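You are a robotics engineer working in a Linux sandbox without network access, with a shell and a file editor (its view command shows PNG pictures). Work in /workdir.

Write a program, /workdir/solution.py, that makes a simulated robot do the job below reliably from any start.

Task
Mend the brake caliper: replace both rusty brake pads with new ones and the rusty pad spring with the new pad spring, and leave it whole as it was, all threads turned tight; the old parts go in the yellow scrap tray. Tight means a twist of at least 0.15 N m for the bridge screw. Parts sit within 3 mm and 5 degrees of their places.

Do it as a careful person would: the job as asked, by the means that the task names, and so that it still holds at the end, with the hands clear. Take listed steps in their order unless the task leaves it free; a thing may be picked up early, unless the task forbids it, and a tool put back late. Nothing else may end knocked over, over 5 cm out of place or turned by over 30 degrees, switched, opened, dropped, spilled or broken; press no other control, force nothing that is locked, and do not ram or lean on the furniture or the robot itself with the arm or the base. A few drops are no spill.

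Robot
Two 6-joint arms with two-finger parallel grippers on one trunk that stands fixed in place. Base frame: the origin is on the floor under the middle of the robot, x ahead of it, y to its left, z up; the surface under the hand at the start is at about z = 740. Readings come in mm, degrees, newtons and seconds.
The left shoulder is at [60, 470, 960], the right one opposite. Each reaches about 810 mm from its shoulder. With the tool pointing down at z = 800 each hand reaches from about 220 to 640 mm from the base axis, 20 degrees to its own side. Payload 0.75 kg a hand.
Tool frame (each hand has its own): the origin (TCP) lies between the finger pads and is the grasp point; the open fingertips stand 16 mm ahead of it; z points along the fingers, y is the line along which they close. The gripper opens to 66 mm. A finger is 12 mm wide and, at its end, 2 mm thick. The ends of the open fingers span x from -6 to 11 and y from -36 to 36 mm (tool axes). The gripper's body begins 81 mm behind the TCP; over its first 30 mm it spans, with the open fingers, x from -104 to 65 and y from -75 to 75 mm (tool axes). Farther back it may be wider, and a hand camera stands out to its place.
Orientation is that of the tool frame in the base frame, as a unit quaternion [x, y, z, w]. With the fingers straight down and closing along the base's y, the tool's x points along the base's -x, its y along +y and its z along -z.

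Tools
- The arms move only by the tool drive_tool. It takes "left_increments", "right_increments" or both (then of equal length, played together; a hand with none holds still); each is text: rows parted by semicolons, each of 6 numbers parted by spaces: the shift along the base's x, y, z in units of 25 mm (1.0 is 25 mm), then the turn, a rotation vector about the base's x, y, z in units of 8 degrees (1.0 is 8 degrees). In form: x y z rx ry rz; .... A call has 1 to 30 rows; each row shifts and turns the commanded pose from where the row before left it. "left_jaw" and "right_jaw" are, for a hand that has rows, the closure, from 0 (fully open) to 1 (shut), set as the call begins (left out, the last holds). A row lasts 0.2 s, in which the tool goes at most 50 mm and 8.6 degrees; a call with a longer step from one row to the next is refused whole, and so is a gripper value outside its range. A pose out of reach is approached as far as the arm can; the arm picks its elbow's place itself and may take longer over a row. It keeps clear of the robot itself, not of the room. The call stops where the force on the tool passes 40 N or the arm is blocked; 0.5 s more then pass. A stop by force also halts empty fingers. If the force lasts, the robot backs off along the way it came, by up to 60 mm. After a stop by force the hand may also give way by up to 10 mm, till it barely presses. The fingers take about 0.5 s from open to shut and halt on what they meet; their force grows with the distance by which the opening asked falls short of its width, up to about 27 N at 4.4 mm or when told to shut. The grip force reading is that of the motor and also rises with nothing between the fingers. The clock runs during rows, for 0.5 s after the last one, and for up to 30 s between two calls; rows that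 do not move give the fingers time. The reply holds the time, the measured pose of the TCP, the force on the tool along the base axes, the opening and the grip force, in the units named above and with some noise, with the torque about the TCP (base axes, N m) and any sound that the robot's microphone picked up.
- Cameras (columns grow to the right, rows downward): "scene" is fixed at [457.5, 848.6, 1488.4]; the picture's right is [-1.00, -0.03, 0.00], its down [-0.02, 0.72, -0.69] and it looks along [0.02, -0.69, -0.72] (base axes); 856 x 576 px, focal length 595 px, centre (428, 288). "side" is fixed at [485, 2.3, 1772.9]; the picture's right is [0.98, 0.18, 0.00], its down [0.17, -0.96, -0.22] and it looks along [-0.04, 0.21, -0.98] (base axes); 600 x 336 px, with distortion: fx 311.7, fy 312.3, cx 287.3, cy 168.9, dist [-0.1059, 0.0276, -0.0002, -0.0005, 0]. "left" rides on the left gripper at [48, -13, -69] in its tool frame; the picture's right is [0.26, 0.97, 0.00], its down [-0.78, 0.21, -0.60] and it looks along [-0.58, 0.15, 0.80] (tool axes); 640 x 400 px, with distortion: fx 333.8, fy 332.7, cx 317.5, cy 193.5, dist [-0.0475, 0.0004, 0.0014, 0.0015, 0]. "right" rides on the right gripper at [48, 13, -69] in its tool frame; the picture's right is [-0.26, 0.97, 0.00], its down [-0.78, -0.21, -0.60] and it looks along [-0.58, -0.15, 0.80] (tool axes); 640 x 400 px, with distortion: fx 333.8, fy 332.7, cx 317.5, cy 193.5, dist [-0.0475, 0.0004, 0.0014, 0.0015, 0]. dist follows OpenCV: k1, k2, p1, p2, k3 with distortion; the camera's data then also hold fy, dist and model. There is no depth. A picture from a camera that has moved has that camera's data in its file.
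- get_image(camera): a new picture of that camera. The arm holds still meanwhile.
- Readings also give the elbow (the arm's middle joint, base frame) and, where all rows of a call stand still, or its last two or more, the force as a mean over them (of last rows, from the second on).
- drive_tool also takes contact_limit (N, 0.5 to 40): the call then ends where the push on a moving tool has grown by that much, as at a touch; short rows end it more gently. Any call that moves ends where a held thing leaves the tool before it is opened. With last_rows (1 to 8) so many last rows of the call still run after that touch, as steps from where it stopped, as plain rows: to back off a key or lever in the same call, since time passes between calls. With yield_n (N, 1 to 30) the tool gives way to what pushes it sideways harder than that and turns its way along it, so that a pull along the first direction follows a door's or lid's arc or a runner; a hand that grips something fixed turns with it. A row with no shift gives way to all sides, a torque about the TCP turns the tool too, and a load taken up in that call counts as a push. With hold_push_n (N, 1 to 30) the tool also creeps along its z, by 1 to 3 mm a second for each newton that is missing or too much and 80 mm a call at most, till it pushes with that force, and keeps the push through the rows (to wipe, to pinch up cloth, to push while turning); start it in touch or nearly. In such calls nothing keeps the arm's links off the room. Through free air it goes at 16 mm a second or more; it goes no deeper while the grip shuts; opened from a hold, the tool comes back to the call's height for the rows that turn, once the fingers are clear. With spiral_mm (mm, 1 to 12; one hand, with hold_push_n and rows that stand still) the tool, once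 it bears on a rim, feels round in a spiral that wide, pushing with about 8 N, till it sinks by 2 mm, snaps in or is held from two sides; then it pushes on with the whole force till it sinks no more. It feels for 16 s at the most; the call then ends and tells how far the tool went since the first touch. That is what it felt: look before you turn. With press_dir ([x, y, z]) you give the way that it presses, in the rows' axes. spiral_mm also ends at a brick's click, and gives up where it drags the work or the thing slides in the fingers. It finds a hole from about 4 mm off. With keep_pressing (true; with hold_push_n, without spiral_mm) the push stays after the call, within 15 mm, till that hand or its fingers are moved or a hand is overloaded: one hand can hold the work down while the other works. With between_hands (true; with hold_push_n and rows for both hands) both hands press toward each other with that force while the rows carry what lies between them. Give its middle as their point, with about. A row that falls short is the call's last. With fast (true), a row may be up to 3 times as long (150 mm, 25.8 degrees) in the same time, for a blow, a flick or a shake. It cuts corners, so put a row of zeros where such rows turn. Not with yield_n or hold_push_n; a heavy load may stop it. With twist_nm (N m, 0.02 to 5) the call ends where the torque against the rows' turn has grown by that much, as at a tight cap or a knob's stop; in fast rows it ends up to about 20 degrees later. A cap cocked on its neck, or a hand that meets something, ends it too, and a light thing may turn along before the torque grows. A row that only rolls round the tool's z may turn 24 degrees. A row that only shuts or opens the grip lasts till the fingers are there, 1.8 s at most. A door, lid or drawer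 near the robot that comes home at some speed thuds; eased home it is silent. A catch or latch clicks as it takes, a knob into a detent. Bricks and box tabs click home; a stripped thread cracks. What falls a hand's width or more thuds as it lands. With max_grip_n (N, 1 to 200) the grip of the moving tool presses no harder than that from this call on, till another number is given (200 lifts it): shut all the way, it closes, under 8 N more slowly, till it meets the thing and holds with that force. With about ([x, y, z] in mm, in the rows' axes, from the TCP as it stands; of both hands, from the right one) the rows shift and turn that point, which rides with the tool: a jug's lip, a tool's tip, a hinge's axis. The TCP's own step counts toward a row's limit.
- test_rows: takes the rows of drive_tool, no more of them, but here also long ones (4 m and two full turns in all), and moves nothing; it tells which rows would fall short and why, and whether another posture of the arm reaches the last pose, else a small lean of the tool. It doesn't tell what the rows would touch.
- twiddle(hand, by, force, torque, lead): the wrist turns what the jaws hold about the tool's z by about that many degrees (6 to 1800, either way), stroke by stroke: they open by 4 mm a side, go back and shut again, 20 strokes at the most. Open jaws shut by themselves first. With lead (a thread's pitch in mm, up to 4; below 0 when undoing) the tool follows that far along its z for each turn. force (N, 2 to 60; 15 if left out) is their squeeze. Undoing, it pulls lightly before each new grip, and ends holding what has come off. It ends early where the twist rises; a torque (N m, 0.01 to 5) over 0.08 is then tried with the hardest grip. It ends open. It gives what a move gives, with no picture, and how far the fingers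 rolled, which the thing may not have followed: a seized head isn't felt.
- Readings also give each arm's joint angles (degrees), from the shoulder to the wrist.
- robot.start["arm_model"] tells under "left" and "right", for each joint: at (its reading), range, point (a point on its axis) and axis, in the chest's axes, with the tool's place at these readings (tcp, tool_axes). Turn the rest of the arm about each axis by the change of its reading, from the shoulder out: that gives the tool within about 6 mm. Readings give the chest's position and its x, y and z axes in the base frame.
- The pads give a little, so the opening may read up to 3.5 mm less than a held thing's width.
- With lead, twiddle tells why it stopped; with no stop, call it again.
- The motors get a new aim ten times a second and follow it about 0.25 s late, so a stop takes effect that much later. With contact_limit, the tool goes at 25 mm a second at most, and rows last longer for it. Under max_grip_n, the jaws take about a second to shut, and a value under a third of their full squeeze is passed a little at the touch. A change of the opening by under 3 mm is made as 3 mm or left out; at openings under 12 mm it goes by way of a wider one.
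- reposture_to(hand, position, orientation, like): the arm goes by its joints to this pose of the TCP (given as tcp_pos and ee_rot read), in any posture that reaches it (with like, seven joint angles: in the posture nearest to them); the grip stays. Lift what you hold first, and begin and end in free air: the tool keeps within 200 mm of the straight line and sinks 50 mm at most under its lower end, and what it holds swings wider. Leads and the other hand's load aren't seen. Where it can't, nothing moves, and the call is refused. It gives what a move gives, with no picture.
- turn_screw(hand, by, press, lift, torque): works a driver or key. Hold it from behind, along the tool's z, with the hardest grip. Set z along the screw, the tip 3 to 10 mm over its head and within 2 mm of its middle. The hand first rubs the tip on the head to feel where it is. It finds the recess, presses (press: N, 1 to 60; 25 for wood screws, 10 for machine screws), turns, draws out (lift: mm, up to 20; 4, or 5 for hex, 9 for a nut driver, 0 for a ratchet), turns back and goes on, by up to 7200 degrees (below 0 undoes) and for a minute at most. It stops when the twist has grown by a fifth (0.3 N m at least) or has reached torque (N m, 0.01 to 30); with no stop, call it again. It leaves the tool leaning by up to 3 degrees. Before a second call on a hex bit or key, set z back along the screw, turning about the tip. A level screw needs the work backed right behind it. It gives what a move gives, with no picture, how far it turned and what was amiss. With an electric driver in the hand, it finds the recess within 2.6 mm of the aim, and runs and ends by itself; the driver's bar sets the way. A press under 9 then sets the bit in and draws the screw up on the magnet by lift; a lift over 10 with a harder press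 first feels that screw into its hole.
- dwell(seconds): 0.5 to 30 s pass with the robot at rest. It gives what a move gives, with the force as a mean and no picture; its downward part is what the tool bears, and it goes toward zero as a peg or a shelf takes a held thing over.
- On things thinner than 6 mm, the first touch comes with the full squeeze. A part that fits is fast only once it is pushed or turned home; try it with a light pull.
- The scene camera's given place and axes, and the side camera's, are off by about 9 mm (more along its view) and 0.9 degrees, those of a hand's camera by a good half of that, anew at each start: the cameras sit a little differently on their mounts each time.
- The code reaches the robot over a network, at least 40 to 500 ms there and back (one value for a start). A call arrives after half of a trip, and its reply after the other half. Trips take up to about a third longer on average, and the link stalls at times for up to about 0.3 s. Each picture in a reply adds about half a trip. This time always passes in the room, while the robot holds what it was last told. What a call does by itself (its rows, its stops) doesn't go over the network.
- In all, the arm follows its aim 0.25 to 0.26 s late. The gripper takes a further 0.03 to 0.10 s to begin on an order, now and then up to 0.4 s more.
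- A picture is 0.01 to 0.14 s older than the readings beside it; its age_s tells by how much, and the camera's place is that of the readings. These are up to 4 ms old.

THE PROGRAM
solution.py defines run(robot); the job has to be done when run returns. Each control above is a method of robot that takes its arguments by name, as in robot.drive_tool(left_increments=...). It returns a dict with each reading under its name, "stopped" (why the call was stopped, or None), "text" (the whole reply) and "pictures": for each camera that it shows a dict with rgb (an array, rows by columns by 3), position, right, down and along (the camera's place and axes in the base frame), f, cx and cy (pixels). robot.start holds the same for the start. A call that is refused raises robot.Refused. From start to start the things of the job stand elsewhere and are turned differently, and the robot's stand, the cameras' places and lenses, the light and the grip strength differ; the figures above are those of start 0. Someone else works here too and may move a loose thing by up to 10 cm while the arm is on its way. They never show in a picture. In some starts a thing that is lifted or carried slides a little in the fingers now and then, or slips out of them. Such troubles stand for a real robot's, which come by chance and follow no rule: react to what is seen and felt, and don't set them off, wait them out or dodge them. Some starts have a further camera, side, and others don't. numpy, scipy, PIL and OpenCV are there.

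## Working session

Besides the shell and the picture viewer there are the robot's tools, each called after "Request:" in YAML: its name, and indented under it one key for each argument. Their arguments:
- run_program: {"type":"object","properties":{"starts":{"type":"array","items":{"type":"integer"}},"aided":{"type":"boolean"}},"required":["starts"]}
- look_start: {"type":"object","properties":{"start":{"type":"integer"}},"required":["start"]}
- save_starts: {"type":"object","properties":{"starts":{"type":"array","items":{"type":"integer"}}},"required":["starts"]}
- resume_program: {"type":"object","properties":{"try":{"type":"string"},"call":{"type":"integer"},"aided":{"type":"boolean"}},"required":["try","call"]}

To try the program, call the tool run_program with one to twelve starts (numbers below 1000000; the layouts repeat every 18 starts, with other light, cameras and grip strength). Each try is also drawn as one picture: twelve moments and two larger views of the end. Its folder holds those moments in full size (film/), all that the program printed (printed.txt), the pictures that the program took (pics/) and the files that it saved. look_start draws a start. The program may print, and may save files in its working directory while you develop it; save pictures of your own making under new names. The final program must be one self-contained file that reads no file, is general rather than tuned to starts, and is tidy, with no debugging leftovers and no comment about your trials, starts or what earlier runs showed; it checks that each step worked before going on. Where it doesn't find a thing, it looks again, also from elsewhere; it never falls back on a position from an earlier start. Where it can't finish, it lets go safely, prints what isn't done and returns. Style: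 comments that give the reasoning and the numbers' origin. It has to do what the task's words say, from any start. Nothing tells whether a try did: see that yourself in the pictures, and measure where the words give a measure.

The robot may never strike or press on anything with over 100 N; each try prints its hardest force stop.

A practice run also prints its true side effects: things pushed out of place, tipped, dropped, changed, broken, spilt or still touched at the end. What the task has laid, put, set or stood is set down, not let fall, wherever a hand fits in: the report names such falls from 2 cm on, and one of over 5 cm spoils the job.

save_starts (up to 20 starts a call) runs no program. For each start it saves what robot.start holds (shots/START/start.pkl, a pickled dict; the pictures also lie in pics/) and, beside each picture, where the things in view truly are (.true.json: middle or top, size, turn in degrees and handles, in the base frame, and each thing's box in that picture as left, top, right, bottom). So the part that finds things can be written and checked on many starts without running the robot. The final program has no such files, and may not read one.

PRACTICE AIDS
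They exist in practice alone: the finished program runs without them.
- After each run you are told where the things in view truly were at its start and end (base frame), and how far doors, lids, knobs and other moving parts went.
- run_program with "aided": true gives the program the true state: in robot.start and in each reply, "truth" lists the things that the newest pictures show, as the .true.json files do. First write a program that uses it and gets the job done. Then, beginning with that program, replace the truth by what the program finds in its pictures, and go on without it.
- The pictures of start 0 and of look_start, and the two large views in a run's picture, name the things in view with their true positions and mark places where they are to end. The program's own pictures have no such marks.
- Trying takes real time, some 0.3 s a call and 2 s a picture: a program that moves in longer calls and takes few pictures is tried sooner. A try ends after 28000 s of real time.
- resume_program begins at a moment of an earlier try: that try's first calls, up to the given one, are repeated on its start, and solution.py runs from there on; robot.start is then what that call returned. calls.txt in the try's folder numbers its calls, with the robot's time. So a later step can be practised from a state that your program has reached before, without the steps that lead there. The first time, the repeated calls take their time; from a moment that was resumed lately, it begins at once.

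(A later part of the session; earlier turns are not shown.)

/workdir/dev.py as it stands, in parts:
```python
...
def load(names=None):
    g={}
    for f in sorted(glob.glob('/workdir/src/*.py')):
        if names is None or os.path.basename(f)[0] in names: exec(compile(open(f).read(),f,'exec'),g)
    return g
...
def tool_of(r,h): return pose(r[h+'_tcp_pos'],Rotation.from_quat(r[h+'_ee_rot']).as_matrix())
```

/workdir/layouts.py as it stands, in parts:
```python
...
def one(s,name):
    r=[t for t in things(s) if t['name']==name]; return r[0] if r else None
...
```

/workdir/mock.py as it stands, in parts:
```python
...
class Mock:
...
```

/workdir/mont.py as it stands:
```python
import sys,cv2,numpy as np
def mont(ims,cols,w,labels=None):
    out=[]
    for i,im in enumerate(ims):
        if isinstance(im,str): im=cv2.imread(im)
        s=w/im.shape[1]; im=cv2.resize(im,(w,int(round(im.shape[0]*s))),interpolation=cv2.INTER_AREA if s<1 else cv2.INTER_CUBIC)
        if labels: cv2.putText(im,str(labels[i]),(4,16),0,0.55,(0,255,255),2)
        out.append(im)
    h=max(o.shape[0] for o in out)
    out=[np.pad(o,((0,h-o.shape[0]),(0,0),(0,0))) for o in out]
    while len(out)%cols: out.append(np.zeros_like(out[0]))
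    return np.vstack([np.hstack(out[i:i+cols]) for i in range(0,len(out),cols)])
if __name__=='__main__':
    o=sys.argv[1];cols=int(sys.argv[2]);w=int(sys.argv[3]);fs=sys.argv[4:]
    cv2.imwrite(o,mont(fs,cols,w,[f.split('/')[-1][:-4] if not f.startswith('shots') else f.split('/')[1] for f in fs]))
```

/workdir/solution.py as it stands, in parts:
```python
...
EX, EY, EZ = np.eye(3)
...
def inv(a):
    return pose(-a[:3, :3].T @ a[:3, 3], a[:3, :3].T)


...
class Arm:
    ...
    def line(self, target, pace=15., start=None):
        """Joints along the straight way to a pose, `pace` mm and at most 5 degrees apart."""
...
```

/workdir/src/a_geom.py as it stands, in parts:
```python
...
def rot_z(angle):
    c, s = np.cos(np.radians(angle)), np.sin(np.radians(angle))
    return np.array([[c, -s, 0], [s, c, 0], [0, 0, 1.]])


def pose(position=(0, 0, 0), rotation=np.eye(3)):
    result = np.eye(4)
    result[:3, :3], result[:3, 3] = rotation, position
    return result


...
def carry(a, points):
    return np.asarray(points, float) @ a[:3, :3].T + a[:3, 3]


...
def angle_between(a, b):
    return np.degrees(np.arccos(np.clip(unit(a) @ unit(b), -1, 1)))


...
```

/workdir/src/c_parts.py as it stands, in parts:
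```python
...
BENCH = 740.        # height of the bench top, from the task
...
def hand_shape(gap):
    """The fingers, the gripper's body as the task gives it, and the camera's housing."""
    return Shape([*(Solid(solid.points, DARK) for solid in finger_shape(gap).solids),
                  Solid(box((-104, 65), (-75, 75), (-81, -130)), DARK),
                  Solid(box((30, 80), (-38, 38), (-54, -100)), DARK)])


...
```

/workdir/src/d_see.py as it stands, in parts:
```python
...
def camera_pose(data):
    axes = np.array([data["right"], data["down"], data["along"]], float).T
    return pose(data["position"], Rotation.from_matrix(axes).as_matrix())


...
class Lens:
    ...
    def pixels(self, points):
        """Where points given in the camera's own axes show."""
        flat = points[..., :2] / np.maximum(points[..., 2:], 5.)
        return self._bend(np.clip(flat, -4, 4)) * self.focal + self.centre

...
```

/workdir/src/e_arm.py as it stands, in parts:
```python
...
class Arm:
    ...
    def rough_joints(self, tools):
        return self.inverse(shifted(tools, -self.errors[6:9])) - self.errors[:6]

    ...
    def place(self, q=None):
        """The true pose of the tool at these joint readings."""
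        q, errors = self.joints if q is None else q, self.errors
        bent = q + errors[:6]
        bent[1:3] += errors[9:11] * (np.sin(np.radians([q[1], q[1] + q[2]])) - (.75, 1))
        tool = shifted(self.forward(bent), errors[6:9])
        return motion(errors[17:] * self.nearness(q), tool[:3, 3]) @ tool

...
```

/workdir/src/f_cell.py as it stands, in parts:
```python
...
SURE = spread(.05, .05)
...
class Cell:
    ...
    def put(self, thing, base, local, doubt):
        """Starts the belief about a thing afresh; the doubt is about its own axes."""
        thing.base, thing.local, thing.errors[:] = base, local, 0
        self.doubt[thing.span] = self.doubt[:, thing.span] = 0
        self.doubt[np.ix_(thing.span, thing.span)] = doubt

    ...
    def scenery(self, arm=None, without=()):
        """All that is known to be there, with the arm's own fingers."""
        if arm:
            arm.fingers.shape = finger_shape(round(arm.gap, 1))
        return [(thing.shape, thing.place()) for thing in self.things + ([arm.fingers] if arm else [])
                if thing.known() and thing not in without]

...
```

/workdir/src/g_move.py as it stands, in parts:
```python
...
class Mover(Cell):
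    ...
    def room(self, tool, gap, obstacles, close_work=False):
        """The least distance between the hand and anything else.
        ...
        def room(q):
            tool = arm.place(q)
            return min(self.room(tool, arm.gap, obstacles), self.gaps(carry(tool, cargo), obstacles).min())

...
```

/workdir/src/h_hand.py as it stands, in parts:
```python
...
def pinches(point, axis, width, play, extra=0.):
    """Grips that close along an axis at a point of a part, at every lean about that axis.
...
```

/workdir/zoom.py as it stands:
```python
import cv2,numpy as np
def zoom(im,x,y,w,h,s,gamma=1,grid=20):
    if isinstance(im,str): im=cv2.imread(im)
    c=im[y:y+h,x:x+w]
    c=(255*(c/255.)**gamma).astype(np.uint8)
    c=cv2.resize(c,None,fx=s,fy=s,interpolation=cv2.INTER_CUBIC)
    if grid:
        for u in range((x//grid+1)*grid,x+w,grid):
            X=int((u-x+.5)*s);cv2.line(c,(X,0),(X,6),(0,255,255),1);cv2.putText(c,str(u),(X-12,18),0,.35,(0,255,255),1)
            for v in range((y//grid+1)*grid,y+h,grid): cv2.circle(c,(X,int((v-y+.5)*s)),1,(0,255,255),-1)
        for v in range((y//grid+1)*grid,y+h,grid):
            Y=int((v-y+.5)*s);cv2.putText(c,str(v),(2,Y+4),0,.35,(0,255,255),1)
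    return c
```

```bash
cd /workdir && cat src/j_job.py; cat mock.py; cat mk.sh; cat x_common.py; cat ed.py; cat layouts.py
```

```text
# ---------------------------------------------------------------------------------------------
# The job.
# ---------------------------------------------------------------------------------------------

def resting(height, period):
    return [pose((0, 0, BENCH + height), rot_z(yaw)) for yaw in range(0, period, 15)]


def make_pad(name, plate, lining):
    # The tab is 4.7 thick and stands 12 mm over the deck; the fingertips stop 2.5 mm above that.
    return Part(name, pad_shape(plate, lining), plate, resting(32, 360), pinches((-4.65, 0, 22.5), EX, 4.5, 10), 64)


def make_spring(name, paint):
    # By the sides of its hump; across its ends only if it cannot be reached otherwise.
    grips = pinches((0, 0, 3.5), EY, 20, 10) + pinches((0, 0, 4), EX, 37.3, 10, 4)
    return Part(name, spring_shape(paint), paint, resting(0, 180), grips, 28)


PAD_SEATS = [pose((side * PAD_SEAT, 0, PAD_HEIGHT), rot_z(90 + 90 * side)) for side in (-1, 1)]
SPRING_SEATS = [pose((0, 0, SPRING_SEAT), rot_z(yaw)) for yaw in (0, 180)]
BRIDGE_SEATS = [pose((0, 0, DECK), rot_z(yaw)) for yaw in (0, 180)]
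SCREW_SEATS = [pose((0, side * SCREW_SPAN, HEAD_SEAT)) for side in (1, -1)]


class Job(Handler):
    def __init__(self, robot):
        self.caliper = Thing("caliper", caliper_shape(), RED, resting(0, 180))
        self.rack = Thing("rack", rack_shape(), BLUE, resting(0, 180))
        self.key = Thing("hex key", key_shape(), GREEN, resting(0, 360))
        self.tray = Thing("scrap tray", tray_shape(), YELLOW, resting(0, 180))
        self.bridge = Part("bridge", bridge_shape(), YELLOW, resting(0, 180), pinches((0, 0, 9.5), EX, 25.2, 7), 30)
        self.screws = [Thing(which + " screw", screw_shape()) for which in ("first", "second")]
        self.old_pads = [make_pad("rusty pad", RUST, RUST) for _ in range(2)]
        self.new_pads = [make_pad("new pad", BLUE, DARK) for _ in range(2)]
        self.old_spring, self.new_spring = make_spring("rusty spring", RUST), make_spring("new spring", STEEL)
        super().__init__(robot, [self.caliper, self.rack, self.key, self.tray, self.bridge, *self.screws,
                                 *self.old_pads, *self.new_pads, self.old_spring, self.new_spring])

    def steps(self):
        first, second = self.screws
        return [("find the parts", self.survey),
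                ("undo the first screw", lambda: Spinner(self, first).undo()),
                ("undo the second screw", lambda: Spinner(self, second).undo()),
                ("take off the bridge", self.remove_bridge),
                ("scrap the rusty spring", lambda: self.scrap(self.old_spring)),
                ("scrap the first rusty pad", lambda: self.scrap(self.old_pads[0])),
                ("scrap the second rusty pad", lambda: self.scrap(self.old_pads[1])),
                ("fit the first new pad", self.fit_pad),
                ("fit the second new pad", self.fit_pad),
                ("fit the new spring", self.fit_spring),
                ("put the bridge back", self.fit_bridge),
                ("drop the first screw into its hole", lambda: Spinner(self, first).centre()),
                ("drop the second screw into its hole", lambda: Spinner(self, second).centre()),
                ("tighten the first screw", lambda: Spinner(self, first).tighten()),
                ("tighten the second screw", lambda: Spinner(self, second).tighten())]

    def need(self, thing, fitted=()):
        if not self.find(thing, fitted):
            raise Trouble("the %s is nowhere to be seen" % thing.name)

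    def survey(self):
        for arm in self.arms:
            self.learn_fingers(Picture(self.robot.start["pictures"][arm.side]), arm)
        for arm in self.arms:
            self.go(arm, PARKED)
        self.need(self.caliper, [(self.bridge, BRIDGE_SEATS[0]), *zip(self.screws, SCREW_SEATS),
                                 *zip(self.old_pads, PAD_SEATS), (self.old_spring, SPRING_SEATS[0])])
        # Views from several sides tell each arm's joint errors apart.
        for arm in sorted(self.arms, key=lambda each: each is not self.busy):
            seen = [self.inspect(self.caliper, distance, bearing, [arm], [self.bridge])
                    for distance, bearing in ((300, 0), (230, -70), (200, 70), (180, 140), (180, -130))]
            if sum(seen) < 2:
                raise Trouble("the %s hand does not see the caliper" % arm.side)
        self.need(self.rack, [(pad, pose((x, 0, 36))) for pad, x in zip(self.new_pads, (-27, 27))])
        self.sort_out_pads()
        self.find(self.key, tries=5)    # only to keep clear of it
        self.need(self.new_spring)
        self.need(self.tray)
        self.floor = BENCH

    def sort_out_pads(self):
        """Tells which way each new pad's lining faces, by which of the two outlines fits better."""
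        agreed = np.zeros((2, 2))
        for bearing in (-60, 60):
            self.inspect(self.rack, 200, bearing)
            arm = self.busy
            picture = self.snap(arm)
            for k, pad in enumerate(self.new_pads):
                for flip in (0, 1):
                    place = pad.place() @ pose(rotation=rot_z(180 * flip))
                    agreed[k, flip] += fit(picture, arm.camera(), [(pad.shape, place)], self.scenery(arm, [pad]),
                                           spread(.4, .4), place[:3, 3]).count
        for pad, flip in zip(self.new_pads, agreed.argmax(1)):
            self.put(pad, self.rack, pad.local @ pose(rotation=rot_z(180 * flip)), spread((.7, 1.5, .5), 1))

    def take(self, part, places, lift, care=1., extra=0.):
        """Gets a part into a hand that can bring it to one of the places, by way of the bench if need be."""
        for _ in range(3):
            if not part.known():
                self.need(part)
            _, arm, grip, relay = self.plan(part, places, lift, care, extra)
            self.pick(arm, part, grip)
            if relay is None:
                return arm
            self.set_down(arm, None, relay)
        raise Trouble("no good grip on the " + part.name)

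    def best_place(self, arm, places, lift, extra=0.):
        """Of these places, the one that suits the grip the hand has."""
        part = arm.held
        costs = self.strains(part, places, lift)[self.arms.index(arm), :, arm.grip] + extra
        _, index = cheapest(costs, lambda p: self.clear(part, places[p], arm.grip))
        if index is None:
            raise Trouble("the %s cannot be put down from this grip" % part.name)
        return places[index]

    def remove_bridge(self):
        """The loose screws hang in the bridge and go with it."""
        self.hang_screws(SCREW_FREE)
        places = self.bench_places(self.bridge)
        way = norm(places[:, :3, 3] - self.caliper.place()[:3, 3], axis=1) / 200
        # The middle of the bench is the only part that both arms reach; it is kept free.
        extra = way + 3 * (abs(places[:, 1, 3]) < 130)
        arm = self.take(self.bridge, places, 25, extra=extra)
        self.hang_screws(0)
        self.set_down(arm, None, self.best_place(arm, places, 25, extra))
        self.hang_screws(9)

    def hang_screws(self, rise):
        for screw, seat in zip(self.screws, SCREW_SEATS):
            self.put(screw, self.bridge, raised(seat, rise - DECK), SURE)

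    def tray_places(self, part):
        """Poses on the tray's floor, 12 mm from its wall and 15 mm from the other scrap."""
        others = [(each.shape, each.on(self.tray)) for each in self.riders(self.tray) if each is not self.tray]
        places = []
        for local in (pose((x, y, TRAY_FLOOR + part.rests[0][2, 3] - BENCH), rot_z(yaw))
                      for x in range(-48, 49, 16) for y in range(-72, 73, 18) for yaw in range(0, 360, 20)):
            points = carry(local, part.shape.spots[::8])
            if (abs(points[:, :2]) < (63, 88)).all() and all(
                    shape.clearance(carry(inv(place), points)).min() > 15 for shape, place in others):
                places.append(local)
        return self.tray.place() @ np.array(places).reshape(-1, 4, 4)

    def scrap(self, part):
        if not self.inspect(self.tray, 300):
            self.need(self.tray)
        places = self.tray_places(part)
        # Scrap goes near the wall, which leaves room for the rest.
        extra = -abs(carry(inv(self.tray.place()), places[:, :3, 3])[:, 0]) / 100 + .5
        arm = self.take(part, places, 50, extra=extra)
        local = inv(self.tray.place()) @ self.best_place(arm, places, 50, extra)
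        self.travel(arm, self.carrying(arm, raised(self.tray.place() @ local, 50)))
        self.check_hold(arm, self.tray)
        self.set_down(arm, self.tray, local)

    def fit_pad(self):
        """Of the pads and seats left, takes the pairing that strains the arms least."""
        pads = [pad for pad in self.new_pads if pad.base is not self.caliper]
        seats = [seat for seat in PAD_SEATS if not any(
            pad.base is self.caliper and pad.local[0, 3] * seat[0, 3] > 0 for pad in self.new_pads)]
        places = self.caliper.place() @ np.array(seats)
        if len(pads) == 2:
            costs = [sum(self.plan(pad, place[None], pad.draw, 2)[0] for pad, place in zip(order, places))
                     for order in (pads, pads[::-1])]
            pads = pads[::1 if costs[0] < costs[1] else -1]
        arm = self.take(pads[0], places[:1], pads[0].draw, 2)
        self.hover(arm, seats[0], 70)
        # The window is 2 mm longer than the pad; the slot beside the disc 1.5 mm wider.
        outward = EX * np.sign(seats[0][0, 3])
        self.corner_first(arm, seats[0], EY, 41, 52, 10, [
            (6, -4.5, -3.5 * outward, 1), (-7, -4.5, -3.5 * outward, 1), (-7, 4, 3 * outward, 1),
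            (-13, 3.5, 3 * outward, 0), (-30, 1, 3 * outward, 0), (-48, 0, outward, 0)])
        self.seat(arm, seats[0])

    def fit_spring(self):
        places = self.caliper.place() @ np.array(SPRING_SEATS)
        arm = self.take(self.new_spring, places, 28, 2)
        seat = inv(self.caliper.place()) @ self.best_place(arm, places, 28)
        self.hover(arm, seat, 35)
        # It passes between the tabs, 18 mm above its seat, with 1.8 mm to spare on either side.
        self.corner_first(arm, seat, EX, 19, 18, 15, [
            (5, -3.5, ORIGIN, 1), (-5, -3.5, ORIGIN, 1), (-5, 4, ORIGIN, 1), (-9, 3.5, ORIGIN, 0)])
        arm.settle(self.carrying(arm, raised(self.caliper.place() @ seat, 9)), 1, 2)
        self.seat(arm, seat)

    def hover(self, arm, seat, height):
        """Brings the held part over a seat, by way of a place from which both show well."""
        for back in (45, 0):
            tool = backed(self.carrying(arm, raised(self.caliper.place() @ seat, height)), back)
            if arm.joints_for(tool) is not None:
                self.travel(arm, tool)
                self.check_hold(arm, self.caliper)

    def corner_first(self, arm, seat, along, half, rim, tilt, stages):
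        """Enters a close opening with one lower corner, then slides to that end and levels out.

        The arm's aim scatters by more than the play, but a tilted part has several mm of it.
        Each stage gives that corner's height over the rim, its shift toward its own end, a
        further shift, and whether the part is still tilted. All is in the caliper's axes."""
        def tool(end, height, shift, aside, tilted):
            corner = seat[:3, 3] + end * half + EZ * arm.held.shape.corners[:, 2].min()
            local = turned(seat, np.cross(EZ, end) * tilt * tilted, corner)
            return self.carrying(arm, self.caliper.place() @ shifted(local, end * shift + aside + EZ * (rim + height)))

        end = min((along, -along), key=lambda each: arm.strain(tool(each, *stages[0])))
        lowest = carry(arm.held.on(arm), EZ * arm.held.shape.corners[:, 2].min())
        arm.glide(tool(end, *stages[0]), 5)
        arm.settle(tool(end, *stages[0]), 1.2, 2, lowest)
        self.check_hold(arm, self.caliper)
        arm.settle(tool(end, *stages[0]), 1.2, 2, lowest)
        for stage in stages[1:]:
            if arm.lower(tool(end, *stage), 2.5, lowest, (0, 3)) > 3.5:
                arm.glide(raised(tool(end, *stages[0]), 10), 4)
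                raise Trouble("the %s does not go into the caliper" % arm.held.name)

    def seat(self, arm, seat):
        part = arm.held
        if arm.lower(self.carrying(arm, self.caliper.place() @ seat), 1) > 2.5:
            arm.glide(raised(arm.place(), part.draw), 4)
            raise Trouble("the %s does not reach its seat" % part.name)
        self.release(arm, self.caliper, seat, spread(1, 1.5))
        self.check_place(arm, part)

    def fit_bridge(self):
        places = self.caliper.place() @ np.array(BRIDGE_SEATS)
        self.inspect(self.bridge, 170, 90)
        arm = self.take(self.bridge, places, 30, 2)
        self.hang_screws(0)
        seat = inv(self.caliper.place()) @ self.best_place(arm, places, 30)
        self.hover(arm, seat, 30)

        def tool(height, shift=ORIGIN):
            return self.carrying(arm, shifted(self.caliper.place() @ seat, shift + EZ * height))

        arm.glide(tool(16), 4)
        arm.settle(tool(16), .8, 1.5)
        high = arm.lower(tool(0), 1.5, presses=(2, 4))
        # Its hollow feet go over bushes 4 mm high; on top of them it circles until it drops.
        for radius in (1.5, 3, 4.5):
            for angle in range(0, 360, 90):
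                if high > 2:
                    arm.follow(arm.path_through([tool(-3, rot_z(angle + more) @ EX * radius)
                                                 for more in (22, 45, 67, 90)]), touching=True)
                    high = -arm.miss(tool(0))[2]
        if high > 2:
            arm.glide(tool(30), 4)
            raise Trouble("the bridge does not sit down")
        self.release(arm, self.caliper, seat, spread(.5, .5))
        for screw, place in zip(self.screws, SCREW_SEATS):
            self.put(screw, self.caliper, raised(place, SCREW_FREE), spread(.3, 1))


def run(robot):
    job = Job(robot)
    for name, step in job.steps():
        print(name)
        step()
    job.use(None)
from dev import *
import dev
from layouts import one
G=Job.__init__.__globals__
class Mock:
    class Refused(Exception): pass
    def __init__(s,n):
        s.start=pickle.load(open('shots/%d/start.pkl'%n,'rb'));s.r={k:v for k,v in s.start.items() if k!='pictures'};s.r['stopped']=None;s.r['text']='';s.cmd={};s.q={};s.calls=0;s.rows=0
    def set(s,side,T):
        a=s.job.arms[side=='right'];s.cmd[side]=T;q=a.inverse(T)-SAG;q=s.q[side]=np.clip(s.q.get(side,q),q-FRICTION,q+FRICTION)
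        T=a.forward(q);s.r[side+'_tcp_pos']=T[:3,3];s.r[side+'_ee_rot']=Rotation.from_matrix(T[:3,:3]).as_quat();return dict(s.r)
    def reposture_to(s,hand,position,orientation,like): return s.set(hand,pose(position,Rotation.from_quat(orientation).as_matrix()))
    def drive_tool(s,**k):
        side='left' if 'left_increments' in k else 'right';T=s.cmd[side];s.calls+=1
        for row in k[side+'_increments'].split(';'):
            T=motion(np.array(row.split(),float)*(25,25,25,8,8,8),T[:3,3])@T;s.rows+=1;s.set(side,T)
        if side+'_jaw' in k: s.r[side+'_finger_gap']=max(66*(1-k[side+'_jaw']),s.want if k[side+'_jaw']==1 else 0)
        return s.set(side,T)
def trial(n,spring=None):
    m=Mock(n);j=Job(m);m.job=j;c=np.array(one(n,'pad bridge')['centre'][:2]);sp=one(n,'new pad spring');log=[]
    P=lambda xy,yaw=0:pose((*xy,BENCH),rot_z(yaw))
    T={j.caliper:P(c),j.rack:P(c+(50,-260)),j.key:P(c+(-155,-314)),j.tray:P(c+(10,280),2),j.new_spring:P(sp['centre'][:2],sp['yaw']+90) if spring is None else P(spring[:2],spring[2])}
    def find(thing,fitted=(),tries=0):
        j.put(thing,None,T[thing],SURE)
        for p,l in fitted: j.put(p,thing,l,SURE)
        j.inspect(thing,200+1.2*thing.shape.radius);return True
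    j.find=find;j.learn=lambda *a,**k:True;j.snap=lambda a:None;j.sort_out_pads=lambda:None;j.bare=lambda p:np.ones(len(p),bool)
    j.inspect=lambda t,d,b=0,arms=None,along=():bool(j.view(np.r_[t.place()[:2,3],carry(t.place(),t.shape.corners)[:,2].max()],d,b,arms) or print('noview',t.name,d,b))
    pick=j.pick;sd=j.set_down;hv=j.hover
    lean=lambda a:angle_between(a.place()[:3,2],-EZ)
    def pk(a,p,g): m.want=p.widths[g];pick(a,p,g);log.append('%s%s%d/%d'%(a.side[0].upper(),'x'*int(p.extras[g]>0),lean(a),a.joints[2]))
    def sdn(a,b,l):
        sd(a,b,l);log.append('>%s/%d'%('tray' if b else '(%d,%d)'%tuple(l[:2,3]),a.joints[2]))
    def hov(a,s,h): hv(a,s,h);log.append('>seat/%d'%a.joints[2])
    j.pick,j.set_down,j.hover=pk,sdn,hov
    t0=time.time()
    for name,step in j.steps():
        if 'screw' in name:
            if 'undo' in name: s=Spinner(j,j.screws['second' in name]);s.come_down();s.swing(s.low);s.swing(s.high);s.leave();log.append('%s%d:%d'%(s.arm.side[0].upper(),s.lean,s.high-s.low))
            continue
        try: step();log.append('|')
        except Trouble as e: log.append('FAIL %s: %s'%(name,e));break
    print(n,c,' '.join(log),'%ds %dcalls %drows'%(time.time()-t0,m.calls,m.rows),flush=True)
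if __name__=='__main__':
    for n in map(int,sys.argv[1:]): trial(n)
export OMP_NUM_THREADS=1 OPENBLAS_NUM_THREADS=1
(timeout 550 python3 mock.py $1 > m1.txt 2>&1) & timeout 550 python3 mock.py $2; wait; cat m1.txt

import pickle
np.set_printoptions(precision=2, suppress=True, linewidth=200)
def truth(r, name):
    t = r.get('truth'); t = t['things'] if isinstance(t, dict) else t
    return [x for x in t or [] if x['name'] == name]
def brief(r):
    keep = [l for l in r['text'].split('\n') if not l.startswith(('chest', 'left_joint', 'right_joint', 'left_elbow', 'right_elbow', 'left joints', 'right joints'))]
    return ' | '.join(keep)
def xsetup(robot):
    cell = Cell(robot); s = robot.start
    b = truth(s, 'pad bridge')[0]['centre']
    cell.put(cell.caliper, b[0], b[1], 0); cell.put(cell.rack, b[0] + 50, b[1] - 260, 0); cell.put(cell.key, b[0] - 155, b[1] - 314, 0)
    C = cell.caliper.place
    def part(n, sh, pl, on):
        t = Thing(n, sh, on.place @ pl); t.rests_on = on; cell.parts.append(t); return t
    cell.bridge = part('bridge', bridge_shape(), pose((0, 0, DECK)), cell.caliper)
    cell.screws = [part('screw', screw_shape(), pose((0, y, DECK + 16)), cell.caliper) for y in (56, -56)]
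    cell.old = [part('old pad', pad_shape(RUST, RUST), pose((k * PAD_SEAT, 0, PAD_HEIGHT), rot_z(90 + 90 * k)), cell.caliper) for k in (-1, 1)]
    cell.oldspring = part('old spring', spring_shape(RUST), pose((0, 0, 90)), cell.caliper)
    cell.new = [part('new pad', pad_shape(BLUE, DARK), pose((k * 27, 0, 36)), cell.rack) for k in (-1, 1)]
    for a in cell.arms:
        print('fingers', cell.learn_fingers(Picture(s['pictures'][a.side]), a), a.errors[11:17])
    return cell
def xgo(a, T):
    q = a.joints_for(T); assert q is not None, T
    if a.adrift: a.anchor()
    a.follow(a.sweep(q))
def xlook(cell, a, along=()):
    p = cell.snap(a); t0 = a.tool()
    ok = cell.learn_fixture(p, a, cell.caliper, along)
    print('look', ok, change_between(t0, a.tool()))
    return p
def lean_pose(a, point, tilt, yaw=0, at=(0, 0, 16)):
    out = unit((point - a.shoulder) * (1, 1, 0))
    R = turn(np.cross(out, EZ) * tilt) @ rot_z(np.degrees(np.arctan2(out[1], out[0])) + yaw) @ DOWN
    return pose(point - R @ at, R)
def ttruth(robot, side='left'):
    return robot.get_image(camera=side)
def tt(r, name): return [(np.round(x['centre'], 1).tolist(), round(x['yaw'], 1), x.get('tilt')) for x in truth(r, name)]
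def rd(a): r = a.reply; return 'F %s M %s gap %.1f g %.1f %s' % (np.array(r[a.side + '_wrist_force']), np.array(r[a.side + '_moment']), a.gap, r[a.side + '_gripper_force'], r['stopped'] or '')
def stroke_pose(a, point, tilt, yaw):
    base = lean_pose(a, point, tilt, 0, (2, 0, 16))
    return motion(np.r_[0, 0, 0, 0, 0, yaw], point) @ base
def stroke_plan(a, point, bend=27):
    best = None
    for tilt in (0, 15, 20, 25):
        ok = lambda yaw: (q := a.joints_for(stroke_pose(a, point, tilt, yaw))) is not None and q[2] > bend and abs(q[5]) < 161
        if not ok(0): continue
        lo = hi = 0
        while hi < 175 and ok(hi + 5): hi += 5
        while lo > -175 and ok(lo - 5): lo -= 5
        if best is None or hi - lo - tilt > best[2] - best[1] - best[0]: best = tilt, lo, hi
    return best
def arc(a, point, angle, rise=0, step=7.5):
    n = int(abs(angle) / step) + 1; T = a.tool()
    return [a.joints_for(motion(np.r_[0, 0, rise, 0, 0, angle] * (k + 1) / n, point) @ T) for k in range(n)]
def xspin(cell, a, y, sense, turns, z0, press=0, log=True):
    robot = cell.robot; C = cell.caliper.place; z = z0; AT = (2, 0, 16)
    P = lambda: carry(cell.caliper.place, (0, y, DECK + 16 + z + 2.8 + tilt * .08))
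    tilt = 0; tilt, lo, hi = stroke_plan(a, P()); print('plan', tilt, lo, hi)
    T = stroke_pose(a, P(), tilt, 0)
    xgo(a, T @ pose((0, 0, -30))); a.open_to(24); xlook(cell, a, [cell.bridge])
    first, last = (lo, hi)[::sense]; done = 0
    a.follow(a.sweep(a.joints_for(stroke_pose(a, P(), tilt, first) @ pose((0, 0, -14)))))
    a.follow(a.line(stroke_pose(a, P(), tilt, first), 5))
    while done < turns * 360:
        T = stroke_pose(a, P(), tilt, first); m0 = a.miss(T, AT)[:3]; t0 = a.reply['time']
        ok = a.settle(T, 1.5, 1.3, AT, 4); t1 = a.reply['time'] - t0
        path = [a.joints_for(raised(stroke_pose(a, P(), tilt, w), -press * (z > 6))) for w in np.linspace(first, last, int((hi - lo) / 7.5) + 2)[1:]]
        st = a.follow(path, jaw=1, wait=4, rest=2, touching=True); s = rd(a); m1 = a.miss(stroke_pose(a, P(), tilt, last), AT)[:3]
        mz = np.array(a.reply[a.side + '_moment']) @ a.tool()[:3, 2]; lag = (a.aim - a.joints)[5]
        done += hi - lo
        a.follow([a.joints_for(stroke_pose(a, P(), tilt, w)) for w in np.linspace(last, first, int((hi - lo) / 7.5) + 2)[1:]], jaw=1 - 24 / 66, wait=4)
        r = robot.get_image(camera=a.side); t = [x for x in truth(r, 'bridge screw') if abs(x['centre'][1] - C[1, 3] - y) < 20]
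        if t: z = t[0]['centre'][2] - 843.4
        print(done, m0.round(1), int(ok), '%.0f' % t1, m1.round(1), 'mz %.2f lag %.1f gap' % (mz, lag), s.split('gap')[1][:70], t and (t[0]['centre'], t[0]['yaw'], t[0].get('tilt')))
        if abs(mz) > .18 and z < 1:
            turns = min(turns, (done + 1 + (hi - lo)) / 360)
    a.follow(a.line(a.tool() @ pose((0, 0, -40))))
def xsurvey(cell, a, al):
    for d, t, y in (((-20, 0, 200), 25, 30), ((-20, 0, 160), 25, -30), ((0, 0, 150), 20, 0)):
        xgo(a, lean_pose(a, carry(cell.caliper.place, d), t, y)); xlook(cell, a, al)
LOG = []
_drive = Arm.drive
def _logged(self, aims, *a, **k):
    r = _drive(self, aims, *a, **k); p = self.reply
    LOG.append(dict(side=self.side, t=p['time'], n=len(aims), aim=self.aim.copy(), q=self.joints.copy(), sag=self.sag.copy(), F=p[self.side + '_wrist_force'], M=p[self.side + '_moment'], gap=self.gap, stop=r, text=p['text'], tool=self.tool()))
    return r
Arm.drive = _logged
def dump(): pickle.dump(LOG, open('log.pkl', 'wb'))

SHOTS = []
def xshot(cell, a, tag):
    r = cell.robot.get_image(camera=a.side); p = Picture(r['pictures'][a.side])
    class R:
        def get_image(self, camera): return r
    rb, cell.robot = cell.robot, R(); cell.snap(a); cell.robot = rb
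    ok = cell.learn_fixture(p, a, cell.caliper)
    SHOTS.append(dict(tag=tag, data=r['pictures'][a.side], cam=a.camera(), tool=a.tool(), gap=a.gap, cal=cell.caliper.place, truth=r.get('truth'), ok=ok))
    return r
def dumps(): dump(); pickle.dump(SHOTS, open('shots.pkl', 'wb'))
def xresume(robot, start):
    now = robot.start; robot.start = pickle.load(open('/workdir/shots/%d/start.pkl' % start, 'rb'))
    import json; robot.start['truth'] = sum([json.load(open(f))['things'] for f in __import__('glob').glob('/workdir/shots/%d/pics/*scene*.true.json' % start)], [])
    cell = xsetup(robot); r = robot.dwell(seconds=.5)
    for a in cell.arms: a.note(r); a.aim = a.joints + SAG; a.anchor()
    return cell
def pinch(point, across, lean, at=TIP):
    y = unit(np.array(across, float)); z = turn(y * lean) @ -EZ; R = np.array([np.cross(y, z), y, z]).T
    return pose(point - R @ at, R)
def xline(a, T, pace=8, **k): return a.follow(a.line(T, pace), **k)
def T_(r, name): return [(x['centre'], x['yaw'], x.get('tilt')) for x in truth(r, name)]
def view_pose(a, point, dist, tilt, yaw, px=(0.05, -.22)):
    R = lean_pose(a, point, tilt, yaw)[:3, :3]; cam = pose(rotation=R) @ motion(a.errors[11:17], TIP) @ a.mount
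    return pose(point - carry(cam, dist * unit(np.r_[px, 1])), R)
def xviews(cell, a, point, tag, views):
    for dist, t, y in views:
        T = view_pose(a, point, dist, t, y)
        if a.joints_for(T) is None: print('no view', dist, t, y); continue
        xgo(a, T); xshot(cell, a, tag)
def sub(f,*pairs):
    f='/workdir/'+f; s=open(f).read()
    for a,b in zip(pairs[::2],pairs[1::2]):
        assert s.count(a)==1,(f,s.count(a),a); s=s.replace(a,b)
    open(f,'w').write(s)
def between(f,a,b,new):
    f='/workdir/'+f; s=open(f).read(); assert s.count(a)==1,(f,s.count(a),a); i=s.index(a); j=s.index(b,i) if b else len(s); open(f,'w').write(s[:i]+new+s[j:])
import json,glob,pickle
def things(s):
    out={}
    for f in glob.glob('/workdir/shots/%d/pics/*.true.json'%s):
        for t in json.load(open(f))['things']:
            out[(t['name'],tuple(t.get('centre',t.get('top'))))]=t
    return list(out.values())
def one(s,name):
    r=[t for t in things(s) if t['name']==name]; return r[0] if r else None
if __name__=='__main__':
    for s in range(18):
        f=lambda n:(lambda t:t and (*map(int,t['centre'][:2]),int(t['yaw'])))(one(s,n))
        st=pickle.load(open('shots/%d/start.pkl'%s,'rb'))
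        print(s,f('pad bridge'),'spring',f('new pad spring'),'leaf',f('caliper leaflet'),'tray',f('yellow scrap tray'),'L',[round(x) for x in st['left_tcp_pos']],'R',[round(x) for x in st['right_tcp_pos']],'side' in st['pictures'], [round(x) for x in st['pictures']['scene']['position']])
```

View /workdir/start0/pics/000_scene.png

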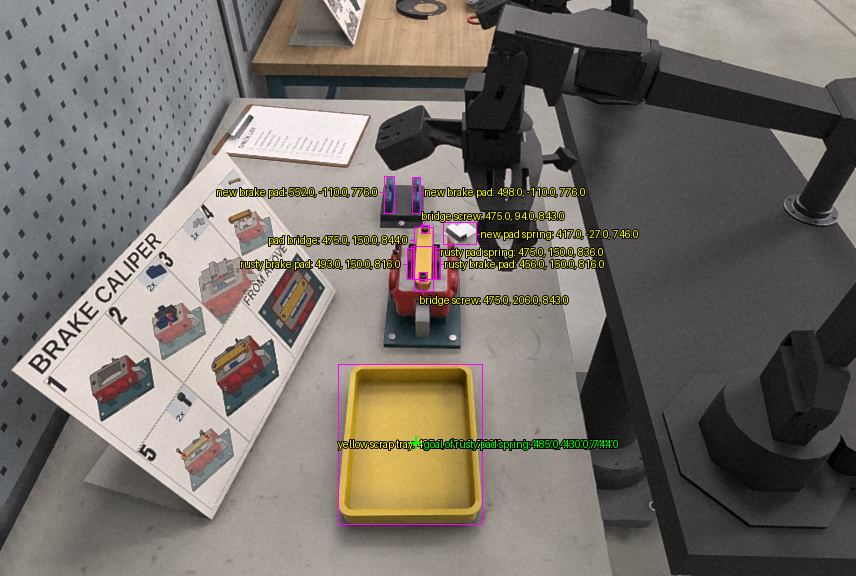

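```bash
cd /workdir && cat dev.py; ls runs | tail -5; ls runs/020_start4 | head; python3 - <<'E'
import json,glob
for f in glob.glob('shots/0/pics/*scene*.true.json'):
    for t in json.load(open(f))['things']: print(t)
E
python3 layouts.py
```

```text
import glob,pickle,json,os,sys,time
import numpy as np
np.set_printoptions(precision=2,suppress=True,linewidth=200)
def load(names=None):
    g={}
    for f in sorted(glob.glob('/workdir/src/*.py')):
        if names is None or os.path.basename(f)[0] in names: exec(compile(open(f).read(),f,'exec'),g)
    return g
globals().update({k:v for k,v in load().items() if not k.startswith('__')})
from mont import mont
from zoom import zoom
def overlay(pic,cam,things,others=(),s=2,crop=None,gamma=.8,):
    im=(255*(pic.rgb[...,::-1]/255.)**gamma).astype(np.uint8)
    im=cv2.resize(im,None,fx=s,fy=s,interpolation=cv2.INTER_CUBIC)
    l=Outline(pic,cam,things,others,most=1000)
    if len(l.points):
        o,w=l.edges(4); ok=((abs(o)<1.2)&(w>.2)).any(1)
        for p,k in zip(l.pixels,ok): cv2.circle(im,tuple(np.int32(((p+.5)*s-.5)*16)),14,(0,255,0) if k else (255,0,255),-1,cv2.LINE_AA,4)
    if crop: x,y,w,h=[int(c*s) for c in crop]; im=im[y:y+h,x:x+w]
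    return im
def tool_of(r,h): return pose(r[h+'_tcp_pos'],Rotation.from_quat(r[h+'_ee_rot']).as_matrix())
016_start4
017_start4
018_start4
019_start4
020_start4
R.npy
calls.txt
film
film.png
log.pkl
pics
printed.txt
shots.pkl
solution.py
{'name': 'new brake pad', 'centre': [498.0, -110.0, 776.0], 'size': [82.0, 14.0, 64.0], 'yaw': -90.0, 'tilt': 0, 'foot_top_z': [744.0, 808.0], 'box': [412, 177, 420, 213]}
{'name': 'new brake pad', 'centre': [552.0, -110.0, 776.0], 'size': [82.0, 14.0, 64.0], 'yaw': -90.0, 'tilt': 0, 'foot_top_z': [744.0, 808.0], 'box': [384, 176, 394, 213]}
{'name': 'new pad spring', 'centre': [417.0, -27.0, 746.0], 'size': [80.0, 38.0, 13.0], 'yaw': 41.0, 'tilt': 0, 'foot_top_z': [740.0, 753.0], 'box': [443, 222, 476, 244]}
{'name': 'pad bridge', 'centre': [475.0, 150.0, 844.0], 'size': [138.0, 26.0, 16.0], 'yaw': -90.0, 'tilt': 0, 'foot_top_z': [836.0, 852.0], 'box': [414, 227, 433, 291]}
{'name': 'bridge screw', 'centre': [475.0, 206.0, 843.0], 'size': [13.0, 13.0, 33.0], 'yaw': -90.0, 'tilt': 0, 'foot_top_z': [827.0, 860.0], 'box': [419, 272, 427, 281]}
{'name': 'bridge screw', 'centre': [475.0, 94.0, 843.0], 'size': [13.0, 13.0, 33.0], 'yaw': -90.0, 'tilt': 0, 'foot_top_z': [827.0, 860.0], 'box': [421, 225, 429, 233]}
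{'name': 'rusty brake pad', 'centre': [456.0, 150.0, 816.0], 'size': [82.0, 14.0, 64.0], 'yaw': -90.0, 'tilt': 0, 'foot_top_z': [784.0, 848.0], 'box': [435, 248, 440, 279]}
{'name': 'rusty brake pad', 'centre': [493.0, 150.0, 816.0], 'size': [82.0, 14.0, 64.0], 'yaw': 90.0, 'tilt': 0, 'foot_top_z': [784.0, 848.0], 'box': [407, 248, 413, 279]}
{'name': 'rusty pad spring', 'centre': [475.0, 150.0, 836.0], 'size': [80.0, 38.0, 13.0], 'yaw': -90.0, 'tilt': 0, 'foot_top_z': [830.0, 843.0], 'box': [411, 246, 436, 279]}
{'name': 'scrap', 'top': [485.0, 430.0, 744.0], 'size': [212.0, 162.0], 'yaw': -88.0}
{'name': 'green t-handle hex key', 'centre': [320.0, -164.0, 800.0], 'size': [76.0, 18.0, 112.0], 'yaw': -180.0, 'tilt': 0, 'foot_top_z': [744.0, 856.0]}
{'name': 'yellow scrap tray', 'centre': [485.0, 430.0, 760.0], 'size': [220.0, 170.0, 40.0], 'yaw': -88.0, 'tilt': 0, 'foot_top_z': [740.0, 780.0], 'box': [338, 364, 482, 524]}
0 (475, 150, -90) spring (417, -27, 41) leaf None tray (485, 430, -88) L [389, 394, 1100] R [289, -9, 1056] True [458, 849, 1488]
1 (475, -150, -90) spring (593, -133, -68) leaf None tray (485, 130, -88) L [286, 34, 1062] R [378, -231, 1038] True [291, 1095, 1974]
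2 (475, 50, -90) spring (699, -262, -103) leaf None tray (485, 330, -88) L [298, 191, 1085] R [350, -686, 989] True [221, -741, 1739]
3 (475, 50, -90) spring (322, 9, 88) leaf (719, 161, -95) tray (485, 330, -88) L [436, 341, 1061] R [348, -53, 996] True [170, 769, 1370]
4 (475, 50, -90) spring (430, -100, 155) leaf None tray (485, 330, -88) L [316, 158, 1071] R [340, -94, 1025] True [-57, 960, 1588]
5 (475, -50, -90) spring (435, -272, 76) leaf None tray (485, 230, -88) L [275, 88, 1074] R [266, -111, 1083] True [24, -891, 1611]
6 (475, 50, -90) spring (417, -237, 118) leaf (699, 202, -87) tray (485, 330, -88) L [375, 182, 997] R [332, -117, 997] True [695, -613, 1343]
7 (475, 50, -90) spring (375, 91, 59) leaf (729, -30, -96) tray (485, 330, -88) L [347, 233, 1041] R [345, -69, 995] True [753, -488, 1447]
8 (475, 50, -90) spring (415, -166, 22) leaf (743, 10, -93) tray (485, 330, -88) L [358, 216, 1053] R [344, -74, 996] True [248, 781, 1386]
9 (525, -100, -90) spring (412, -190, 88) leaf None tray (535, 180, -88) L [347, 64, 996] R [337, -247, 1089] True [-64, -952, 2131]
10 (475, 50, -90) spring (374, -112, -60) leaf None tray (485, 330, -88) L [310, 171, 1078] R [338, -99, 996] True [177, 736, 1404]
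11 (475, -50, -90) spring (348, -5, 63) leaf None tray (485, 230, -88) L [318, 154, 1022] R [325, -138, 1045] True [119, 969, 1546]
12 (475, -50, -90) spring (389, -192, 111) leaf None tray (485, 230, -88) L [320, 150, 1039] R [317, -154, 1037] True [415, -649, 1507]
13 (475, -50, -90) spring (368, -48, -74) leaf (713, 114, -86) tray (485, 230, -88) L [338, 101, 1031] R [309, -170, 1110] True [59, -893, 1646]
14 (525, -100, -90) spring (347, -152, -110) leaf None tray (535, 180, -88) L [279, 72, 1072] R [412, -290, 1062] True [355, 974, 1520]
15 (525, 100, -90) spring (456, -286, 57) leaf None tray None L [306, 177, 1087] R [336, -107, 996] True [223, 812, 1374]
16 (475, -50, -90) spring (605, -332, -88) leaf None tray (485, 230, -88) L [278, 80, 1052] R [311, -168, 1053] True [243, 660, 1423]
17 (475, 50, -90) spring (707, -195, 125) leaf None tray (485, 330, -88) L [294, 198, 1121] R [281, -63, 1070] True [203, -389, 1660]
```

```bash
cd /workdir && cat > t_reach.py <<'E'
from mock import *
def setup(n):
    m=Mock(n);j=Job(m);m.job=j;c=np.array(one(n,'pad bridge')['centre'][:2]);sp=one(n,'new pad spring')
    P=lambda xy,yaw=0:pose((*xy,BENCH),rot_z(yaw))
    for t,p in {j.caliper:P(c),j.rack:P(c+(50,-260)),j.key:P(c+(-155,-314)),j.tray:P(c+(10,280),2),j.new_spring:P(sp['centre'][:2],sp['yaw']+90)}.items(): j.put(t,None,p,SURE)
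    j.floor=BENCH
    return j
if __name__=='__main__':
  for n in (1,17,2,16):
    j=setup(n);a=j.arms[1];print(n,a.links,a.shoulder)
    s=j.new_spring;others=j.scenery(without=[s]);out=[]
    for axis,z in ((EY,3.5),(EX,4)):
     for off in (-11,0,11):
      for dy in range(-40,41,10):
       for g in pinches((off,0,z) if axis is EY else (0,0,z),rot_z(dy)@axis,20,12):
        T=s.place()@g[0];q=a.rough_joints(T)
        if q[2]>15 and abs(q[5])<168 and q[1]<78.5 and q[4]>12:
            r=j.room(T,32,others,True)
            out.append((r,axis is EY,off,dy,angle_between(T[:3,2],-EZ),T[2,0],*q))
    out.sort(key=lambda x:-min(x[0],1.5)*10+abs(x[3])/3-x[8]/2)
    for o in out[:8]: print(np.array(o).round(1))
E
python3 t_reach.py
```

```text
1 [np.float64(305.83410535779035), np.float64(299.9239070164298), np.float64(199.72596225829028)] [  60. -470.  960.]
[-11.7   0.  -11.  -20.   45.    0.7  18.7  77.3  38.5  51.   60.6  81.8]
[-11.7   0.    0.  -20.   45.    0.7  18.7  77.3  38.5  51.   60.6  81.8]
[-11.7   0.   11.  -20.   45.    0.7  18.7  77.3  38.5  51.   60.6  81.8]
[-11.7   0.  -11.  -20.   45.   -0.7  19.1  77.   38.   50.7  60.8 -97.3]
[-11.7   0.    0.  -20.   45.   -0.7  19.1  77.   38.   50.7  60.8 -97.3]
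[-11.7   0.   11.  -20.   45.   -0.7  19.1  77.   38.   50.7  60.8 -97.3]
[-11.7   0.  -11.  -20.   40.    0.6  20.   76.8  36.8  44.5  60.7  87.4]
[-11.7   0.    0.  -20.   40.    0.6  20.   76.8  36.8  44.5  60.7  87.4]
17 [np.float64(305.8292987926435), np.float64(300.01109979465764), np.float64(199.82164547415778)] [  60. -470.  960.]
[  2.9   1.   11.    0.   40.   -0.6  19.9  73.   44.1  22.7  25.7 -32.3]
[  2.9   1.    0.    0.   40.   -0.6  20.2  75.7  38.4  20.2  28.4 -29.4]
[  2.9   1.   11.    0.   35.   -0.6  20.3  75.5  36.5  14.8  34.8 -24.4]
[  1.3   1.   11.  -10.   40.   -0.6  22.3  72.1  45.9   4.6  22.1  -6.3]
[  2.9   1.    0.  -10.   40.   -0.6  22.6  74.7  40.4   3.7  25.   -5.3]
[  2.9   1.   11.   10.   40.   -0.6  17.6  75.1  39.5  32.8  33.  -50. ]
[  2.9   1.   11.  -10.   35.   -0.6  22.4  74.6  38.4   2.8  32.1  -4.5]
[  3.    1.   11.    0.   30.    0.5  20.6  78.1  29.8  10.5  43.4 159.8]
2 [np.float64(305.8288737186206), np.float64(300.0806058378315), np.float64(199.77795173642158)] [  60. -470.  960.]
[  2.6   1.  -11.    0.   40.   -0.6  26.   71.   48.3 -43.6  35.9  69.4]
[  2.9   1.    0.    0.   40.   -0.6  25.2  72.9  44.1 -41.3  37.1  66.2]
[  1.3   1.  -11.   10.   40.   -0.6  23.9  68.3  53.9 -40.3  26.7  58.3]
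[  2.9   1.    0.   10.   40.   -0.6  23.2  70.1  50.1 -37.3  27.9  54.6]
[  2.9   1.  -11.    0.   35.   -0.6  25.   72.4  42.9 -32.8  40.6  58.7]
[  2.9   1.  -11.   10.   35.   -0.6  23.1  69.8  48.4 -27.8  32.8  45.8]
[  2.5   1.    0.   20.   40.   -0.6  20.8  68.4  53.6 -25.7  20.7  34.9]
[  2.9   1.   11.    0.   40.   -0.6  24.6  75.1  39.6 -39.   38.5  62.9]
16 [np.float64(305.8268464343835), np.float64(299.9757490198166), np.float64(199.7259622582903)] [  60. -470.  960.]
[   2.5    1.     0.     0.    30.     0.5   17.2   52.9   82.4  -26.2   17.2 -141.6]
[  2.1   1.  -11.    0.   25.   -0.4  16.8  52.9  79.5 -15.3  24.1  27.5]
[   3.     1.    11.     0.    30.     0.5   16.8   54.4   79.3  -23.6   18.6 -144.6]
[   1.3    1.    11.     0.    35.     0.6   17.3   53.7   83.5  -45.2   12.3 -122.8]
[   3.1    1.     0.     0.    25.     0.4   16.6   54.    77.9  -14.9   24.6 -153.1]
[  3.1   1.    0.    0.   25.   -0.4  16.5  54.5  76.3 -14.1  25.6  25.9]
[   3.1    1.    11.     0.    25.     0.4   16.3   55.6   74.6  -13.7   26.2 -154.7]
[  3.2   1.  -11.    0.   20.   -0.3  16.3  54.6  74.4  -9.2  31.9  21.2]
```

```bash
cd /workdir && cat > t_hand.py <<'E'
from mock import *
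ims=[]
for n,side in ((0,'left'),(3,'left'),(6,'right'),(7,'right'),(8,'left'),(16,'left')):
    st=pickle.load(open('shots/%d/start.pkl'%n,'rb'));d=st['pictures']['scene'];L=Lens(d);cam=camera_pose(d);T=tool_of(st,side)
    px=lambda p:L.pixels(carry(inv(cam),carry(T,p)))
    c=px([0,0,-90]);s=3;im=(255*(np.array(d['rgb'])[...,::-1]/255.)**.55).astype(np.uint8)
    M=np.array([[s,0,300-s*c[0]],[0,s,250-s*c[1]]]);im=cv2.warpAffine(im,M,(600,500),flags=cv2.INTER_CUBIC)
    for sol in hand_shape(66).solids[-2:]:
        for a,b,_,_ in sol.edges:
            p=[tuple(np.int32(M@np.r_[px(sol.points[k]),1])) for k in (a,b)];cv2.line(im,p[0],p[1],(0,255,0),1,cv2.LINE_AA)
    cv2.circle(im,tuple(np.int32(M@np.r_[px([3,0,16]),1])),3,(0,0,255),-1)
    ims.append(im)
cv2.imwrite('v/hand.png',np.vstack([np.hstack(ims[:3]),np.hstack(ims[3:])]))
E
python3 t_hand.py
```

```text
(no output)
```

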